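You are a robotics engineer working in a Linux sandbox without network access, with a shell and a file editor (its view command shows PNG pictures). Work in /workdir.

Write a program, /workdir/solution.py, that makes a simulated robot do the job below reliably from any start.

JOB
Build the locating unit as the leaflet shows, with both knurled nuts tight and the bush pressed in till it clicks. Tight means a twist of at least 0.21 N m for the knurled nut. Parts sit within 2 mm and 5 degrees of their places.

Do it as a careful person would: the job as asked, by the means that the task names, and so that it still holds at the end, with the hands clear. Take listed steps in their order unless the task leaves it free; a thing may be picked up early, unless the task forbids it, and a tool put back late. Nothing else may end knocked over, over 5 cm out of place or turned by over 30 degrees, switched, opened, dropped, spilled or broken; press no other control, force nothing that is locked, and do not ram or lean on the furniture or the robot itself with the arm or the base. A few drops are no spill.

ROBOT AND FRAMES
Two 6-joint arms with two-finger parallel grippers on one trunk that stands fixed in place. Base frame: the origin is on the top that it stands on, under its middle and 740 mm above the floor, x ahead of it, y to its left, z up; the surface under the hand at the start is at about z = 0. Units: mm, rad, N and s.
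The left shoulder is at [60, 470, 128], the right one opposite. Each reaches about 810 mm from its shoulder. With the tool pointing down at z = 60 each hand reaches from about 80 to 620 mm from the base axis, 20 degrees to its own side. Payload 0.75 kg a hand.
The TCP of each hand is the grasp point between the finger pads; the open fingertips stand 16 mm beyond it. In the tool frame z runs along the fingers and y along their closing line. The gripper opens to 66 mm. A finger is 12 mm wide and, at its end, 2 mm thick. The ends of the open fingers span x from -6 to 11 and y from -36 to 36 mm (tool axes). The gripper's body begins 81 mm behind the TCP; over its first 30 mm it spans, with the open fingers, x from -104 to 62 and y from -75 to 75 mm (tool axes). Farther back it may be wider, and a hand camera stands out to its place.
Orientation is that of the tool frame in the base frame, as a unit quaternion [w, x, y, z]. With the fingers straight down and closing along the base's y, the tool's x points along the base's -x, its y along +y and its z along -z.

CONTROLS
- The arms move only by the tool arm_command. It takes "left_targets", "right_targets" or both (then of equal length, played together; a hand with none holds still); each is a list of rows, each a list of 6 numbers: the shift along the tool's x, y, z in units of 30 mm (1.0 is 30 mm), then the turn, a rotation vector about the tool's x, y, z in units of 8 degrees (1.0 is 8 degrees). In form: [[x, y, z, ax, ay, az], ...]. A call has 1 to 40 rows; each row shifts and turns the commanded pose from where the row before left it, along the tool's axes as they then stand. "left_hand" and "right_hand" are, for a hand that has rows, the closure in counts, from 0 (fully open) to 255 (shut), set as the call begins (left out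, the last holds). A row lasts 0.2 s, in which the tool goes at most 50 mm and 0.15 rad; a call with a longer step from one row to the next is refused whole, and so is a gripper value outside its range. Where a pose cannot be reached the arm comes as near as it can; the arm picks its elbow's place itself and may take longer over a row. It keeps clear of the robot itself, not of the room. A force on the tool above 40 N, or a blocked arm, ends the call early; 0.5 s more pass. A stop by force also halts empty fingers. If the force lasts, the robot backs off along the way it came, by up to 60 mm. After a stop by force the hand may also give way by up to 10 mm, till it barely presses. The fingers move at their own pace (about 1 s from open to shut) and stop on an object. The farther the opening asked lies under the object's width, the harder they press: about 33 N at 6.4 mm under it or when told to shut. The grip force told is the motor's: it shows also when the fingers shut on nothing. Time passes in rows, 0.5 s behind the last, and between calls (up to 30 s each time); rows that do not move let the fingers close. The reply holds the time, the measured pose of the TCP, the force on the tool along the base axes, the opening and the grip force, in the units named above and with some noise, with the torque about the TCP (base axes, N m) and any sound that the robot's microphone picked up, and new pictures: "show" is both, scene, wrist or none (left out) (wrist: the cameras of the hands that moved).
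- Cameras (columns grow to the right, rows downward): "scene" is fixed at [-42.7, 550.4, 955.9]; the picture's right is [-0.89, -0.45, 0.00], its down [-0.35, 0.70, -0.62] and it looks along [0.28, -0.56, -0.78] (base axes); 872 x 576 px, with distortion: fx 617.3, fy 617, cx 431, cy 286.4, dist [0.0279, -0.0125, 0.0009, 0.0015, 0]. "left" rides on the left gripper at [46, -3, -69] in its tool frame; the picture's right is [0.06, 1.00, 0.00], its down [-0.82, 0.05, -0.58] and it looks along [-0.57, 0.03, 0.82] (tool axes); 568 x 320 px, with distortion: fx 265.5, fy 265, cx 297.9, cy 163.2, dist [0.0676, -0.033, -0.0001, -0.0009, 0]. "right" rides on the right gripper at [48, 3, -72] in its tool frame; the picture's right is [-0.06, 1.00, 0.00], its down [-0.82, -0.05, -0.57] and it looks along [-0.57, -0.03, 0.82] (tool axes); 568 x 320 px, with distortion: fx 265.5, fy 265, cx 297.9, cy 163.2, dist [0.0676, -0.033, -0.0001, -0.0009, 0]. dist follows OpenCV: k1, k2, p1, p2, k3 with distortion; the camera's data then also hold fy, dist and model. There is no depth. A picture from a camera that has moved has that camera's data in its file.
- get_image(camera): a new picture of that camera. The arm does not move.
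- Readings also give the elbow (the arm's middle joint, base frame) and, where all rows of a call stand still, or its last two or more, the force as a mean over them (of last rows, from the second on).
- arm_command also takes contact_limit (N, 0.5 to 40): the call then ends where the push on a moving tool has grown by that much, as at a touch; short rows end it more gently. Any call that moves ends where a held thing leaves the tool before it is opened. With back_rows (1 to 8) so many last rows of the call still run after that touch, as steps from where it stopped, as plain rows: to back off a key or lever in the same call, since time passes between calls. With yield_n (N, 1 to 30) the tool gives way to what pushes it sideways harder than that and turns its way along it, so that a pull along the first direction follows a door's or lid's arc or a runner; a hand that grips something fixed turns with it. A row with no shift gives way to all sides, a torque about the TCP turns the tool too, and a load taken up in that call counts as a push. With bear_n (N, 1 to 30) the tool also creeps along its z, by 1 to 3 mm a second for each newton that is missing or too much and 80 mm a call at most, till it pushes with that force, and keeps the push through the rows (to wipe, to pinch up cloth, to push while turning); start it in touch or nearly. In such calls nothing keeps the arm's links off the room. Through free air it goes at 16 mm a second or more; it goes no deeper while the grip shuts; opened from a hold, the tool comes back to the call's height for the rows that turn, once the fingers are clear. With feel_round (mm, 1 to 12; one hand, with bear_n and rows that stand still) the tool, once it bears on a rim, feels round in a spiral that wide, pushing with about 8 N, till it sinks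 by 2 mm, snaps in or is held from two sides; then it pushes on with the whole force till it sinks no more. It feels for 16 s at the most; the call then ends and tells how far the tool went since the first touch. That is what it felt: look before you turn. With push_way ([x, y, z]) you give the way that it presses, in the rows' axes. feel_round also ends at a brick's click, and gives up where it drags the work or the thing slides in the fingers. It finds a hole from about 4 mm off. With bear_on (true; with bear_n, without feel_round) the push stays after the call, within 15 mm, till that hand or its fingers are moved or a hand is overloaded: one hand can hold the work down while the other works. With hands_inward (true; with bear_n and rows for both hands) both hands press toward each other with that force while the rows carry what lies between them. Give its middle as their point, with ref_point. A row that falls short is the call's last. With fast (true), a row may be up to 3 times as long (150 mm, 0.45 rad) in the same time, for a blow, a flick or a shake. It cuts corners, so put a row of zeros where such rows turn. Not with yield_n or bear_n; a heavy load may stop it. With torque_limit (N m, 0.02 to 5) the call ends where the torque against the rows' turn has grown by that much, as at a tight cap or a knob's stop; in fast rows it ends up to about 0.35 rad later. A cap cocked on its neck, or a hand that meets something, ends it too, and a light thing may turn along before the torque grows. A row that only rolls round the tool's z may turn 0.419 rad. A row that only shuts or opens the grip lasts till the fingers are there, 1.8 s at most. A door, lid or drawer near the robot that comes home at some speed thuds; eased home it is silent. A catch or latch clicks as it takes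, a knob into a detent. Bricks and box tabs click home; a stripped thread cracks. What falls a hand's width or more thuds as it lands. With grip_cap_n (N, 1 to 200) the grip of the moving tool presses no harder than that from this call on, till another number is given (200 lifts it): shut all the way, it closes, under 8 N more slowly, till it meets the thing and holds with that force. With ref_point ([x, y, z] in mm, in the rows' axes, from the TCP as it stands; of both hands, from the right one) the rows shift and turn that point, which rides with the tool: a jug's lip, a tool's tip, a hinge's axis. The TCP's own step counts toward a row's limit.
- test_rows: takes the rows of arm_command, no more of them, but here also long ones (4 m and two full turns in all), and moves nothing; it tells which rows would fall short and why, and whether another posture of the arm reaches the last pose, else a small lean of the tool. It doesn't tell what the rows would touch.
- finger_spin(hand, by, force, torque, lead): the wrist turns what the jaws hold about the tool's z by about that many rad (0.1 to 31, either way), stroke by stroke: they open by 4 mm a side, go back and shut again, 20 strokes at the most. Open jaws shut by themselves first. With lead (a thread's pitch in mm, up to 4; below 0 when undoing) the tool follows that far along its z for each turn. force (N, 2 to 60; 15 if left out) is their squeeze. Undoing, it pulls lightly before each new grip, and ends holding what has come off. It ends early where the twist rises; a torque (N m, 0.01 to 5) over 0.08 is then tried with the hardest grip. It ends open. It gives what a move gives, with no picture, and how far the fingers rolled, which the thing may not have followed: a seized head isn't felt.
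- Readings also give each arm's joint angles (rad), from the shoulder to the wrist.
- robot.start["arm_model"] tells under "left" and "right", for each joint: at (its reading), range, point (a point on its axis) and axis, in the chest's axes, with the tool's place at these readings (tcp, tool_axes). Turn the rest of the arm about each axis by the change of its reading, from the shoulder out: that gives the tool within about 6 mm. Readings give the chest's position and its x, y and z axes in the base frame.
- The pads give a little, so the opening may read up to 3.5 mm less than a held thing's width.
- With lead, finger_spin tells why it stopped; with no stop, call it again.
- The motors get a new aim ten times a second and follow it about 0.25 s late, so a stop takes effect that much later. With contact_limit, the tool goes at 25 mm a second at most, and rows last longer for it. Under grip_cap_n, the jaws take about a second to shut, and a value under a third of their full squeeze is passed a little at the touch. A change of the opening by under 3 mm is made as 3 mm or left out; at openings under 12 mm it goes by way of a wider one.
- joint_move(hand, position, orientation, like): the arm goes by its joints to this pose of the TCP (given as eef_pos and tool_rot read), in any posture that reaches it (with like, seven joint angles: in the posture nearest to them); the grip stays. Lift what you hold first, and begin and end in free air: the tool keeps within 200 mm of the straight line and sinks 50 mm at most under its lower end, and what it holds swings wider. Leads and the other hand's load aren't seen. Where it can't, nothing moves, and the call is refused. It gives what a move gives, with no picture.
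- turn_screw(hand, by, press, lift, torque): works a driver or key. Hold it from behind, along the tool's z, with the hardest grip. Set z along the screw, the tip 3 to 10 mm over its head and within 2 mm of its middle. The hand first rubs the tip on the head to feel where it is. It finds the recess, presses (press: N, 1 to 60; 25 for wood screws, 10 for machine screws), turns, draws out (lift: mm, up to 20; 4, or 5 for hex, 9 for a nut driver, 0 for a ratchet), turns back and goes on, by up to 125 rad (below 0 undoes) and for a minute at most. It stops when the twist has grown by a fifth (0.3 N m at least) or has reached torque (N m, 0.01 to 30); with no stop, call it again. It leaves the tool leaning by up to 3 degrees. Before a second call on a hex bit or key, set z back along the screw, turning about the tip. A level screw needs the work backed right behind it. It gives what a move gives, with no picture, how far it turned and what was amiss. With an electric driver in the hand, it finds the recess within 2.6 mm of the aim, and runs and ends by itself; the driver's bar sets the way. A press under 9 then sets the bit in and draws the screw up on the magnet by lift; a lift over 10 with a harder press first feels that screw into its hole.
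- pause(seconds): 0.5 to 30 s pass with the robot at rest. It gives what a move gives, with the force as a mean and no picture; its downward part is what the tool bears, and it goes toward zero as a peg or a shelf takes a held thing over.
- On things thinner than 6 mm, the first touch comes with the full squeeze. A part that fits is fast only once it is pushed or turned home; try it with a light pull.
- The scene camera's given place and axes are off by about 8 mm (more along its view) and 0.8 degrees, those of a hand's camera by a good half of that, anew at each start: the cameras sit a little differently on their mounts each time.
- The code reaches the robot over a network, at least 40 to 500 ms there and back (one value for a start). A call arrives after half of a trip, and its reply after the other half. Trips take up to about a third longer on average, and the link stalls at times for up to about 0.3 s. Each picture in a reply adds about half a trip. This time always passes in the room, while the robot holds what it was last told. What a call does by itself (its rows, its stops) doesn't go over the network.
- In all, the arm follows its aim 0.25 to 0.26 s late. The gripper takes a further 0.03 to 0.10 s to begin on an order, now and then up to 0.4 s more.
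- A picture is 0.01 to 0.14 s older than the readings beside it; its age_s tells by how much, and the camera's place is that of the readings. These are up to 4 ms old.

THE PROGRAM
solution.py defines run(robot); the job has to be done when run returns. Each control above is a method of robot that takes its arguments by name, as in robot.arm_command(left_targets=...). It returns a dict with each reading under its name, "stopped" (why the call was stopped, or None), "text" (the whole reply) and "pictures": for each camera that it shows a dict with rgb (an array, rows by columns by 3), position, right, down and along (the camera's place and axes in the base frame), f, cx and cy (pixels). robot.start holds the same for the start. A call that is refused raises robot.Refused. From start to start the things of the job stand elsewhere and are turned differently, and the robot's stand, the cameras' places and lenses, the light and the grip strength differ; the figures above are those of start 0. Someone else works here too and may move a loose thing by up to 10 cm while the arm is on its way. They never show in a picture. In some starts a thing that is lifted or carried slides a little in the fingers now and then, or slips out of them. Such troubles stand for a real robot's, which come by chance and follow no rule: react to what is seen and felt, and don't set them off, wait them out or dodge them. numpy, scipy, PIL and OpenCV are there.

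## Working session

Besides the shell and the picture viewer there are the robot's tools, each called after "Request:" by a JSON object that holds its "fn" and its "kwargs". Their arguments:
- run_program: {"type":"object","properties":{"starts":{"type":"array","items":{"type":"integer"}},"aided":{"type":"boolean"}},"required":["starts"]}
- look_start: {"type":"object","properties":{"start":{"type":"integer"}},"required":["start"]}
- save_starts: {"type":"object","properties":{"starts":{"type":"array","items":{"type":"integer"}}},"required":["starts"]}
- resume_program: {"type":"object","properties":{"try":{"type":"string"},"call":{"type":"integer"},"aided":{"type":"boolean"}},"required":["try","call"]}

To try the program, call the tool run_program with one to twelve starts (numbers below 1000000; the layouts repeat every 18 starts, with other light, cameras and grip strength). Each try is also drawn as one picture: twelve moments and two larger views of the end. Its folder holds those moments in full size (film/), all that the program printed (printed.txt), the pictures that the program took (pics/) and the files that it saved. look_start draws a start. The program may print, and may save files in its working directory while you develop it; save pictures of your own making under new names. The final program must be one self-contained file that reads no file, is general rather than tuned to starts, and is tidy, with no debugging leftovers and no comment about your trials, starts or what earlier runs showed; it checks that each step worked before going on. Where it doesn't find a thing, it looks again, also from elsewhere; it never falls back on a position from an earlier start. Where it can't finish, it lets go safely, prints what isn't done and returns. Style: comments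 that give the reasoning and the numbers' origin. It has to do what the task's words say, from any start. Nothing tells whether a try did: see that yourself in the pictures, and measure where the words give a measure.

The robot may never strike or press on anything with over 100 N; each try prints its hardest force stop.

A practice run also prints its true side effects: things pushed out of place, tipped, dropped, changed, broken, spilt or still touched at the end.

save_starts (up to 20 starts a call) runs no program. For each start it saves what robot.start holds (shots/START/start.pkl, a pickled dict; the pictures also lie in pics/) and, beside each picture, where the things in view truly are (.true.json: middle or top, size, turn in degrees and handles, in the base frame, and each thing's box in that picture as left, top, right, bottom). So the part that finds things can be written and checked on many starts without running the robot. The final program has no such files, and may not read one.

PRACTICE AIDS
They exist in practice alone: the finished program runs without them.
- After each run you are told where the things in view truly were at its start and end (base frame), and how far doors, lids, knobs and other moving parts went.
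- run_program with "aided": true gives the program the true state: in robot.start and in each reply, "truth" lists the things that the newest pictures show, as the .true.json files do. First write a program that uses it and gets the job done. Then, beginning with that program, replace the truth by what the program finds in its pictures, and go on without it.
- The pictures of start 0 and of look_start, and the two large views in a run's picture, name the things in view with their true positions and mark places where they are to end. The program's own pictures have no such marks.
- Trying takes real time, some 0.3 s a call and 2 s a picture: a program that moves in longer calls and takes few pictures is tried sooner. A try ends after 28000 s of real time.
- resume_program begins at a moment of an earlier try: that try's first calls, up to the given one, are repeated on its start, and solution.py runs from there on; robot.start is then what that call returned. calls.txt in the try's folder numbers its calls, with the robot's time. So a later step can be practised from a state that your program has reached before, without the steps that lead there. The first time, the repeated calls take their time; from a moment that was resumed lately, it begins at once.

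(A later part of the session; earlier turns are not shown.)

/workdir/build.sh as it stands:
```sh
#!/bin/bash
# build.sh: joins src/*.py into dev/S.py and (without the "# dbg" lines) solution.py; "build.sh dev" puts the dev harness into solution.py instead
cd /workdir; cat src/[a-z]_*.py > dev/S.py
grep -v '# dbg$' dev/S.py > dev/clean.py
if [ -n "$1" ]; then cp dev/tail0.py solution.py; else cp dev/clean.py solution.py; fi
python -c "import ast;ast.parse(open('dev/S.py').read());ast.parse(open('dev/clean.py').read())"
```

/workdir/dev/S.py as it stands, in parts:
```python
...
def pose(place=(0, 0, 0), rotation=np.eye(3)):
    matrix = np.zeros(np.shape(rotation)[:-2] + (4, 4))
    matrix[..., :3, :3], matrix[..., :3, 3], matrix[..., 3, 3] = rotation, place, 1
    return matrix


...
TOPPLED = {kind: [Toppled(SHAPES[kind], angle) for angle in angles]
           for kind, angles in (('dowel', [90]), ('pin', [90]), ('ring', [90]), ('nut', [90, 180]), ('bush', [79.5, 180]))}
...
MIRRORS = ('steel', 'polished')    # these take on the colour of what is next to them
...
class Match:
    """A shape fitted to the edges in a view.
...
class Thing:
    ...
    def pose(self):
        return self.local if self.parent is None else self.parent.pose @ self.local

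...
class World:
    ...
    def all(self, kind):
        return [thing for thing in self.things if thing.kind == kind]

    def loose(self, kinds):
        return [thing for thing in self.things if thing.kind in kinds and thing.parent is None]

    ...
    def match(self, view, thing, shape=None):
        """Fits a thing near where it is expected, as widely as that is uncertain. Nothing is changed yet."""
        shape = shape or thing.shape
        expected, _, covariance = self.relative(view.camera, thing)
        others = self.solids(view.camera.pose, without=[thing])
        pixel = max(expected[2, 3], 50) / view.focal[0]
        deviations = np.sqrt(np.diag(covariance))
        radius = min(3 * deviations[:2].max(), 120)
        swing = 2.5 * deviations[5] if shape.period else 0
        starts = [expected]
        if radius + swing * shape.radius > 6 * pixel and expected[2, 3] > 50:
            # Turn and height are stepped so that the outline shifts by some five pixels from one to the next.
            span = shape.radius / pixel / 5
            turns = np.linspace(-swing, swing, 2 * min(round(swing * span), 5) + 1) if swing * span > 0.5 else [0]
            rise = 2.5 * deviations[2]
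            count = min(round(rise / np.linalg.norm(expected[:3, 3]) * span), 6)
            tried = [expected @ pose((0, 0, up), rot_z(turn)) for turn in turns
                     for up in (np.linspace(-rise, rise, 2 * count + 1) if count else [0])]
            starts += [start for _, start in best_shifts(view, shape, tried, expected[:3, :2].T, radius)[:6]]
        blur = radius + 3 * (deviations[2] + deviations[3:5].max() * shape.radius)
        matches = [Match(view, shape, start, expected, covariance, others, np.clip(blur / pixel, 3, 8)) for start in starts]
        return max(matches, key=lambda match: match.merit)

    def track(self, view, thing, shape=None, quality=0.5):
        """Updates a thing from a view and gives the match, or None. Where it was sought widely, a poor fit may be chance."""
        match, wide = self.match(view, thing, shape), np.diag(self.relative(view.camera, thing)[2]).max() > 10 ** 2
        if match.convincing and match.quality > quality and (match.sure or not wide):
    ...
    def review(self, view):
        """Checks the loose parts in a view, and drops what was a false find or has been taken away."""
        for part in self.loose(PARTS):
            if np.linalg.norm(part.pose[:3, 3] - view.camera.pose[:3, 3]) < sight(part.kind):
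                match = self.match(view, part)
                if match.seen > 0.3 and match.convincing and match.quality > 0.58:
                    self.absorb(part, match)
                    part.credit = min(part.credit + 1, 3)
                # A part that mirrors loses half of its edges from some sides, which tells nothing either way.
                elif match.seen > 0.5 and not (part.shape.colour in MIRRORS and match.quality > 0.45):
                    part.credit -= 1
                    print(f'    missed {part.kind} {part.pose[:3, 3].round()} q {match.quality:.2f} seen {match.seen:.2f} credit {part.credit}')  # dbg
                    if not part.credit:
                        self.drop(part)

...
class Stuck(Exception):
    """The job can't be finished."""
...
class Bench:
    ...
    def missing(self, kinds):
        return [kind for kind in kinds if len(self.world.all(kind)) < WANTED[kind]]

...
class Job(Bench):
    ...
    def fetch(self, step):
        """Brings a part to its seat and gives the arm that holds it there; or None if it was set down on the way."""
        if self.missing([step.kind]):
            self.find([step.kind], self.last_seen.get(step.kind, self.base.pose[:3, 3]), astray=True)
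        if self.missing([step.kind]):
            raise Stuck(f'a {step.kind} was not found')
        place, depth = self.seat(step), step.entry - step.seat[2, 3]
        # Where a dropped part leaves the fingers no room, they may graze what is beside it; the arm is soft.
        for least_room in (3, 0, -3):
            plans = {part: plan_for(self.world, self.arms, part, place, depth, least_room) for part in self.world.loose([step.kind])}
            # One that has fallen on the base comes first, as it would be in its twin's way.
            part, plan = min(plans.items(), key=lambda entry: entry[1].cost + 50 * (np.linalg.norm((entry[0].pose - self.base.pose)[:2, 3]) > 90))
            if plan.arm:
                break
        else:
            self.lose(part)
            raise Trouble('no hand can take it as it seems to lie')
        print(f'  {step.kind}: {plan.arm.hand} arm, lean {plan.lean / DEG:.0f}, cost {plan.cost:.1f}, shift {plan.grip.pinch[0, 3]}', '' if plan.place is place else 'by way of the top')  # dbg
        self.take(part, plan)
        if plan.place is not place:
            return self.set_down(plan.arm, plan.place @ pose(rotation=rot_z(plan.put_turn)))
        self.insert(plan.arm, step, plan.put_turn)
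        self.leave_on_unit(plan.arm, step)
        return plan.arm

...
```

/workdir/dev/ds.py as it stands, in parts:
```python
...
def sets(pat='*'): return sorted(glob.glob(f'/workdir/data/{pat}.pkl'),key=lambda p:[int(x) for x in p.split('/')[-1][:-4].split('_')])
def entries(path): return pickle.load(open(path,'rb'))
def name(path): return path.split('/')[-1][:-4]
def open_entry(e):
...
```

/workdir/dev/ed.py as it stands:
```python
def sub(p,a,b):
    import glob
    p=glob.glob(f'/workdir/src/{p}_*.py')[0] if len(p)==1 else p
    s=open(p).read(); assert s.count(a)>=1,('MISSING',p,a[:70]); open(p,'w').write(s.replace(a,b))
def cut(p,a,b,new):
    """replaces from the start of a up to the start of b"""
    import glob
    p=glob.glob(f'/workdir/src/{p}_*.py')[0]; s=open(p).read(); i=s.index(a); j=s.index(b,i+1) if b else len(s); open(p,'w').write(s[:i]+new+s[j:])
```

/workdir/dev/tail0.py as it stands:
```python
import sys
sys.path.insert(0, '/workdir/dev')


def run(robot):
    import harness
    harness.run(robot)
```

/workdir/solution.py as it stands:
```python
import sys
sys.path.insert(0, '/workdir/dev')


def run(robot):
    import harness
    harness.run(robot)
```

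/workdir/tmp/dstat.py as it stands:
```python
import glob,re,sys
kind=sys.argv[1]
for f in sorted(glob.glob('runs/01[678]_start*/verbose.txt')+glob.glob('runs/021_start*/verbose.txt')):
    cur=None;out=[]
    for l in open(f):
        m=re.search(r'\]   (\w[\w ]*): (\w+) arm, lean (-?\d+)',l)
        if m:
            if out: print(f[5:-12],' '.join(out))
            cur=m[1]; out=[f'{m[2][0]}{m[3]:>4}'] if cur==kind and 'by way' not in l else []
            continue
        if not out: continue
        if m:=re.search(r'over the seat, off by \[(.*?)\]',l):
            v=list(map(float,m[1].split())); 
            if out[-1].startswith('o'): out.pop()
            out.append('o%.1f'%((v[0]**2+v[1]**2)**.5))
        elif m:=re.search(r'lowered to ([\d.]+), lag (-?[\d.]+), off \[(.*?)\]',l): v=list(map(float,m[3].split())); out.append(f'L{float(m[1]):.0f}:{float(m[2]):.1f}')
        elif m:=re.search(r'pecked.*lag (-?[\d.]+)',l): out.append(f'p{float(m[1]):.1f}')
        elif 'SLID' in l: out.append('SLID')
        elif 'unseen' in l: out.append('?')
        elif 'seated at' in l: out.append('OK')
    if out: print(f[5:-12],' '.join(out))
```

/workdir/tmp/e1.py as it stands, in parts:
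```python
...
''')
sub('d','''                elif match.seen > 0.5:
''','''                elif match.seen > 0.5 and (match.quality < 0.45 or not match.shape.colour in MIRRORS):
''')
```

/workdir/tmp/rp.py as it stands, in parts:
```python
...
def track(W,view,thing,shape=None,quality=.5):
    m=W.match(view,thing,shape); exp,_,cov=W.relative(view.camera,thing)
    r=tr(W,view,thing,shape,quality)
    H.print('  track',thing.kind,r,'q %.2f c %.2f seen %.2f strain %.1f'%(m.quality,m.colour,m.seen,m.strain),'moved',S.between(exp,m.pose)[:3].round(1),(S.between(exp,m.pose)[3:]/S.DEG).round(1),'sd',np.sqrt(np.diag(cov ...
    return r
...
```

```bash
cd /workdir && export OMP_NUM_THREADS=1 OPENBLAS_NUM_THREADS=1; export PYTHONPATH=$PYTHONPATH:/workdir/dev; cat > tmp/e5.py <<'E'
from ed import *
sub('d','''                # A part that mirrors loses half of its edges from some sides, which tells nothing either way.
                elif match.seen > 0.5 and not (part.shape.colour in MIRRORS and match.quality > 0.45):
''','''                elif match.seen > 0.5:
''')
sub('d','''        matches = [Match(view, shape, start, expected, covariance, others, np.clip(blur / pixel, 3, 8)) for start in starts]
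        return max(matches, key=lambda match: match.merit)
''','''        matches = [Match(view, shape, start, expected, covariance, others, np.clip(blur / pixel, 3, 8)) for start in starts]
        # From some sides a dowel on the wood shows better without the hue; but then only a clean fit counts.
        if shape.by_hue and (plain := self.match(view, thing, TOPPLED['dowel'][0])).sure and plain.rims > 0.75:
            matches.append(plain)
        return max(matches, key=lambda match: match.merit)
''')
sub('g','''        if self.missing([step.kind]):
            raise Stuck(f'a {step.kind} was not found')
''','''        if not self.world.loose([step.kind]):
            raise Stuck(f'a {step.kind} was not found')
''')
E
python tmp/e5.py; ./build.sh; python dev/mock.py 0 4 15 2>&1 | tail -8; cat tmp/rp.py
```

```text
  File "/workdir/dev/S.py", line 1433, in views_of
    self.orient(view)
    ~~~~~~~~~~~^^^^^^
  File "/workdir/dev/S.py", line 1441, in orient
    landmark.credit += match.sure and np.linalg.norm(match.pose[:3, 3]) < 420
                       ^^^^^^^^^^
AttributeError: 'bool' object has no attribute 'sure'

"""replays the beginning of a try with the present code and prints each track: rp.py RUN start lastcall"""
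import sys,os; sys.path.insert(0,'/workdir/dev')
import harness as H, S, numpy as np
run,st,last=sys.argv[1],int(sys.argv[2]),int(sys.argv[3])
os.makedirs('/workdir/tmp/rp',exist_ok=True); H.G.update(out='/workdir/tmp/rp',loud=True,start=st); H.install()
log=[e for e in H.load(f'/workdir/runs/{run}_start{st}') if e[0]<=last]
tr=S.World.track
def track(W,view,thing,shape=None,quality=.5):
    m=W.match(view,thing,shape); exp,_,cov=W.relative(view.camera,thing)
    r=tr(W,view,thing,shape,quality)
    H.print('  track',thing.kind,r,'q %.2f c %.2f seen %.2f strain %.1f'%(m.quality,m.colour,m.seen,m.strain),'moved',S.between(exp,m.pose)[:3].round(1),(S.between(exp,m.pose)[3:]/S.DEG).round(1),'sd',np.sqrt(np.diag(cov))[:3].round(1),(np.sqrt(np.diag(cov))[3:]/S.DEG).round(1))
    return r
S.World.track=track
job=S.Job(H.Replay(log)); job.prepare()
```

```bash
cd /workdir && cat dev/mock.py | head -80
```

```text
"""dry run of the job logic with a perfect arm and stubbed vision: mock.py [-v] layouts..."""
import sys,time,types,traceback; sys.path.insert(0,'/workdir/dev')
import S; from dbg import *
from scipy.spatial.transform import Rotation as Rot
BASE={0:(339,-50),1:(357,94),2:(293,126),3:(300,-60),4:(255,37),5:(286,110),6:(322,61),7:(320,-20),8:(350,-50),9:(185,111),10:(240,35),11:(289,39),12:(327,29),13:(340,-51),14:(254,63),15:(338,44),16:(296,92),17:(343,66)}
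V='-v' in sys.argv
class Robot:
    Refused=type('Refused',(Exception,),{})
    def __init__(s,i):
        s.start=pickle.load(open(f'/workdir/shots/{i}/start.pkl','rb')); s.r={k:v for k,v in s.start.items() if k not in('pictures',)}; s.t=0; s.strokes=0; s.low=1e9; s.tests=0; s.calls=0
        s.C={h:S.pose(s.r[h+'_eef_pos'],S.quaternion_matrix(s.r[h+'_tool_rot'])) for h in S.HANDS}
    def reply(s,h):
        C=s.C[h]; s.calls+=1; s.r[h+'_eef_pos']=list(C[:3,3]); s.r[h+'_tool_rot']=list(np.roll(Rot.from_matrix(C[:3,:3]).as_quat(),1))
        return dict(s.r,stopped=None,text='',pictures={},time_s=s.t)
    def test_rows(s,**k):
        h='left' if 'left_targets' in k else 'right'; C=s.C[h]; s.tests+=1
        for row in k[h+'_targets']: C=S.moved(C,np.array(row)*S.ROW)
        sol=S.Solids([S.cylinder(95,0,130,*S.SHOULDER[h][:2])]); G=S.gripper_points(66)
        return dict(text='would fall short' if (sol.distance(S.apply(C,G[:,:3]))-G[:,3]).min()<0 else 'ok')
    def joint_move(s,hand,position,orientation,like): s.t+=1; return s.reply(hand)
    def arm_command(s,**k):
        h='left' if 'left_targets' in k else 'right'; arm=s.job.arms[h=='right']; W=s.job.world; heard=None
        if h+'_hand' in k:
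            s.r[h+'_width']=66.4*(1-k[h+'_hand']/255)
            if k[h+'_hand']==255:
                near=min((t for t in W.things if t.kind in S.GRIPS),key=lambda t:np.linalg.norm(S.apply(t.pose,(0,0,S.GRIPS[t.kind][1]))-S.apply(s.C[h],(0,0,10))))
                s.r[h+'_width']=S.GRIPS[near.kind][0]-.8
        for row in k[h+'_targets']:
            assert np.linalg.norm(row[:3])*30<50 and (np.linalg.norm(row[3:])*8*S.DEG<.15 or np.abs(row[:5]).max()<1e-4),row
            s.C[h]=S.moved(s.C[h],np.array(row)*np.repeat([30,8*S.DEG],3)); s.t+=.2
            q=S.joints_for(h,s.C[h]); e=S.ease(h,q)
            if e<-.03: s.bad.add((s.kind,h,'ease %.2f'%e,tuple(q.round(1).tolist())))
        s.t+=.8; tw=0
        if 'torque_limit' in k: s.strokes+=1
        if s.strokes>=6 and len(k[h+'_targets'])==2: s.strokes+=.1
        if s.strokes>7:
            tw=.5
            if k.get(h+'_hand',255)<255: s.strokes=0
        s.r[h+'_wrist_torque']=list(-tw*s.C[h][:3,2]); r=s.reply(h)
        if s.kind=='bush' and abs(s.r[h+'_width']-19.5)<1 and s.C[h][2,3]<80: r['heard']='snap'
        return r
def dry(i):
    R=Robot(i); R.bad=set(); job=R.job=S.Job(R); W=job.world; T=truths(i); R.kind='prepare'; W.bare[(S.GRID[...,0]>0)&(S.GRID[...,0]<600)]=True
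    def put(k,x,y,z,yaw): return W.put(S.Thing(k),S.pose((x,y,z),S.rot_z(yaw*S.DEG)),S.spread(1,1,.1,.1))
    put('base',*BASE[i],0,0); t=T.get('leaflet',[dict(centre=(650,-25),yaw=-90)])[0]; put('leaflet',t['centre'][0]-18,t['centre'][1],0,t['yaw']+90)
    for k in S.WANTED:
        if k not in('base','leaflet'):
            for t in T.get(NAMES.get(k,k),[]):
                th=put(k,*t['centre'][:2],t['foot_top_z'][0],t['yaw'])
                if 'shim' in k: W.put(S.Thing('rails'),S.raised(th.pose,-20),np.zeros(6))
    miss=job.missing(S.WANTED)
    for k in miss:
        while job.missing([k]): W.put(S.Thing(k),S.pose((W.all('red shim')[0].pose[:3,3]+W.all('blue shim')[0].pose[:3,3])/2,W.all('red shim')[0].pose[:3,:3]),S.spread(1,1,.1,.1))
    for t in W.things: t.credit=1 if t.kind in ("base","board") else 3
    W.put(S.Thing("wall"),np.eye(4),np.zeros(6),W.all("base")[0])
    job.prepare(); out=[]
    for step in job.steps:
        R.kind=step.kind; t0=time.process_time(); lines.clear()
        try: job.do(step)
        except S.Stuck as e: out.append(f'FAILED {e} {lines[-1:]}'); step.done=True; step.part=step.part or W.loose([step.kind])[0]; continue
        out.append(step.kind[:3]+':'+'>'.join(l.split(': ')[1][0].upper()+l.split('lean ')[1].split(',')[0]+'/'+l.split('cost ')[1][:3]+('' if 'shift 0' in l else 's'+l.split('shift ')[1][:3]) if 'lean' in l else '!'+l for l in lines if not l.startswith('   '))+('(%.0fs)'%(time.process_time()-t0))*(time.process_time()-t0>6))
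    R.kind='end'
    job.leave()
    print(i,'%.0fs %d calls %d tests'%(R.t,R.calls,R.tests),miss or '',' '.join(out),list(R.bad)[:3])
lines=[]
def pr(*a):
    lines.append(' '.join(map(str,a)))
    if V: print(*a)
S.print=pr
S.Arm._friction=lambda s,q:(np.zeros(6),np.zeros(6))
S.Arm._view=lambda s,r:types.SimpleNamespace(camera=s.camera,**{'with_fingers':lambda:None})
S.Arm.find_fingers=lambda s,v:v
S.Arm.mask=lambda s,v,**k:v
S.World.track=lambda s,*a,**k:True
S.World.track_held=lambda s,*a,**k:True
S.World.review=lambda s,v:None
S.World.note_bare_top=lambda s,v:None
S.World.match=lambda s,v,t,shape=None:types.SimpleNamespace(shape=shape,convincing=True,merit=1,quality=1,rims=1,seen=1,colour=1,pose=S.inverse(v.camera.pose)@t.pose)
if __name__=='__main__':
    for i in [int(a) for a in sys.argv[1:] if a!='-v'] or range(18):
```

```bash
cd /workdir && export OMP_NUM_THREADS=1 OPENBLAS_NUM_THREADS=1; export PYTHONPATH=$PYTHONPATH:/workdir/dev; sed -i 's/^S.World.track=lambda s,\*a,\*\*k:True/S.World.track=lambda s,v,t,*a,**k:types.SimpleNamespace(sure=True,pose=S.inverse(v.camera.pose)@t.pose)/' dev/mock.py; ./build.sh; (python dev/mock.py 0 4 15 2>&1 | tail -8 | cut -c1-300) & 
cat > tmp/lm.py <<'E'
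import ds,S,sys,numpy as np
for path in [p for a in sys.argv[1:] for p in ds.sets(a)]:
    out=[]
    for e in ds.entries(path):
        if e['n']>30: break
        W,arm,v=ds.open_entry(e)
        if 'confirm' in e['phase'] or 'survey' in e['phase']:
            for t in W.all('base')+W.all('board'):
                m=W.match(v,t)
                if t.credit==1: out.append(f"{e['n']}{e['phase'][:1]} {t.kind} d{np.linalg.norm(m.pose[:3,3]):.0f} s{m.seen:.2f} q{m.quality:.2f}")
                W.track(v,t)
    print(ds.name(path),' | '.join(out))
E
python tmp/lm.py '021_*'; wait; python tmp/rp.py 021 40 18 2>&1 | cut -c1-150 | tail -22
```

```text
021_40 16c base d347 s0.91 q0.96 | 16c board d456 s0.24 q0.87 | 17c board d353 s0.25 q0.94
021_47 17c base d351 s0.91 q0.97 | 17c board d524 s0.91 q0.90 | 19c board d352 s0.72 q1.00
021_48 17c base d351 s0.90 q0.98 | 17c board d513 s0.45 q0.97 | 19c board d351 s0.77 q1.00
021_49 10c base d353 s0.90 q0.95 | 10c board d398 s0.10 q1.00 | 11c board d354 s0.78 q1.00
021_50 17c base d353 s0.85 q0.98 | 17c board d514 s1.00 q0.88 | 19c board d348 s0.74 q1.00
021_51 17c base d351 s0.87 q1.00 | 17c board d497 s0.51 q0.87 | 19c board d350 s0.66 q1.00
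021_52 9c base d350 s0.91 q0.96 | 9c board d491 s0.45 q0.91 | 11c board d349 s0.69 q0.98
021_53 9c base d350 s0.89 q0.97 | 9c board d524 s1.00 q0.88 | 11c board d349 s0.80 q1.00
021_54 10c base d352 s0.89 q0.98 | 10c board d406 s0.21 q1.00
021_55 8c base d347 s0.90 q0.98 | 8c board d472 s0.51 q0.91 | 10c board d350 s0.73 q1.00
021_56 10c board d351 s0.75 q1.00
021_57 18c base d351 s0.90 q0.97 | 18c board d382 s0.00 q0.00 | 19c board d347 s0.75 q1.00
0 799s 314 calls 0 tests  dow:R0/0.0 dow:R0/0.2 ris:R0/1.0 blu:L-15/1.5 red:L-15/1.5 ret:L-15/2.1 was:R0/1.2 was:R0/0.6 nut:R0/1.0 nut:R0/0.4 bus:R0/0.6 rin:R0/0.8 pin:R0/0.0 []
4 893s 330 calls 3 tests  dow:R5/1.7 dow:R0/0.7 ris:L-10/2.4 blu:L0/0.5 red:L0/0.5 ret:L0/0.4 was:R-15/2.9 was:R0/1.0 nut:R-5/5.9>L0/0.3(6s) nut:R0/1.4 bus:R0/1.6 rin:L-20/3.7 pin:R-5/1.4 []
15 905s 336 calls 0 tests  dow:R20/2.8 dow:R-5/0.7 ris:L0/0.6 blu:L0/0.2 red:L0/0.2 ret:L0/0.1 was:R-25/3.6 was:R0/1.0 nut:R0/6.1>L0/0.6 nut:R0/0.8 bus:R-15/2.4 rin:R-25/3.7 pin:L-5/1.6 []
    ~~~~~~~~~~~~^^^^^^^
  File "/workdir/dev/S.py", line 1507, in confirm
    while thing.credit == 1 and (view := next(views, None)):
                                         ~~~~^^^^^^^^^^^^^
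  File "/workdir/dev/S.py", line 1431, in views_of
    view = self.view_from(arm, arm.viewpoints(place, distance, tilt, turn, leeway))
  File "/workdir/dev/S.py", line 1421, in view_from
    return self.use(arm).travel(tool, opening=66, look=True)
           ~~~~~~~~~~~~~~~~~~~~^^^^^^^^^^^^^^^^^^^^^^^^^^^^^
  File "/workdir/dev/S.py", line 1184, in travel
    return self.follow([q for before, q in zip([self.goal] + path, path) if abs(q - before).max() > 1e-4], **options)
           ~~~~~~~~~~~^^^^^^^^^^^^^^^^^^^^^^^^^^^^^^^^^^^^^^^^^^^^^^^^^^^^^^^^^^^^^^^^^^^^^^^^^^^^^^^^^^^^^^^^^^^^^^^
  File "/workdir/dev/S.py", line 1067, in follow
    return self._view(reply) if look else None
           ~~~~~~~~~~^^^^^^^
  File "/workdir/dev/harness.py", line 103, in _view
    def _view(s,r): v=view(s,r); G['view']=(G['n'],v); return v
                      ~~~~^^^^^
  File "/workdir/dev/S.py", line 1070, in _view
    return self.mask(self.world.view(reply['pictures'][self.hand], self.camera))
                                     ~~~~~~~~~~~~~~~~~^^^^^^^^^^^
KeyError: 'right'
```

```bash
cd /workdir && export OMP_NUM_THREADS=1 OPENBLAS_NUM_THREADS=1; export PYTHONPATH=$PYTHONPATH:/workdir/dev; python tmp/rp.py 021 40 18 2>&1 | grep "^\[" | cut -c1-170 | sed 's/<S.Match object at [0-9a-fx]*>/M/' | tail -22
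```

```text
[6]   track None M q 0.95 c 1.00 seen 1.00 strain 1.9 moved [-2.1 -2.2 11.7] [ 0.2  0.1 -0.3] sd [6.4 4.6 7.8] [0.5 0.5 0.5]
[6]     found base [220.  48.  -0.] up 1.0 aslant False q 0.92 r 0.92 c 1.00 seen 0.86 d 413
[6]     found leaflet [500. 114.   0.] up 1.0 aslant False q 0.98 r 0.98 c 0.92 seen 0.91 d 586
[8]   track None M q 0.92 c 1.00 seen 1.00 strain 0.7 moved [-1.   2.6  3.1] [-0.1 -0.1 -0. ] sd [6.4 4.6 7.8] [0.5 0.5 0.5]
[8]   track base M q 0.95 c 1.00 seen 0.46 strain 2.2 moved [ 46.7  18.6 -12.2] [ 3.4 -0.2  4.7] sd [37.7 33.2 21.7] [3.8 3.5 6.1]
[10]   track None None q 0.83 c 1.00 seen 1.00 strain 0.2 moved [0. 0. 0.] [ 0. -0.  0.] sd [0.2 0.2 0.3] [0.2 0.3 0.2]
[10]   track base None q 0.61 c 1.00 seen 0.04 strain 0.2 moved [0.2 0.3 0.1] [0. 0. 0.] sd [4.2 4.3 2. ] [0.3 0.3 0.3]
[12]   track None None q 0.74 c 1.00 seen 1.00 strain 0.8 moved [-0.  -0.1  0.2] [ 0.  -0.1 -0. ] sd [0.2 0.2 0.3] [0.2 0.2 0.2]
[12]   track base None q 0.80 c 1.00 seen 0.05 strain 1.5 moved [ 7.3 -6.5  0.2] [-0.1 -0.1 -0.1] sd [5.4 5.  2.2] [0.5 0.4 0.4]
[14]   track None M q 0.97 c 1.00 seen 1.00 strain 0.3 moved [ 0. -0.  0.] [-0.1  0.  -0. ] sd [0.2 0.2 0.3] [0.2 0.3 0.2]
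[14]   track base M q 0.92 c 1.00 seen 0.91 strain 1.5 moved [ 2.5  4.1 -1. ] [-0.1 -0.2 -0.1] sd [2.5 4.4 1.9] [0.4 0.3 0.3]
[16]   track None M q 0.97 c 1.00 seen 1.00 strain 0.5 moved [-0.   0.   0.1] [ 0.  -0.1  0. ] sd [0.2 0.2 0.3] [0.2 0.2 0.2]
[16]   track base M q 0.96 c 1.00 seen 0.91 strain 1.9 moved [3.6 2.9 4.7] [ 0.3 -0.5  0. ] sd [2.2 2.8 3. ] [0.5 0.7 0.4]
[16]     found board [ 221. -249.    0.] up 1.0 aslant False q 0.87 r 0.87 c 0.94 seen 0.57 d 462
```

```bash
cd /workdir && ./build.sh dev && cp dev/S.py runs/022_S.py && cp dev/cfg.py runs/022_cfg.py && cp -r src tmp/src_022
```

```text
(no output)
```

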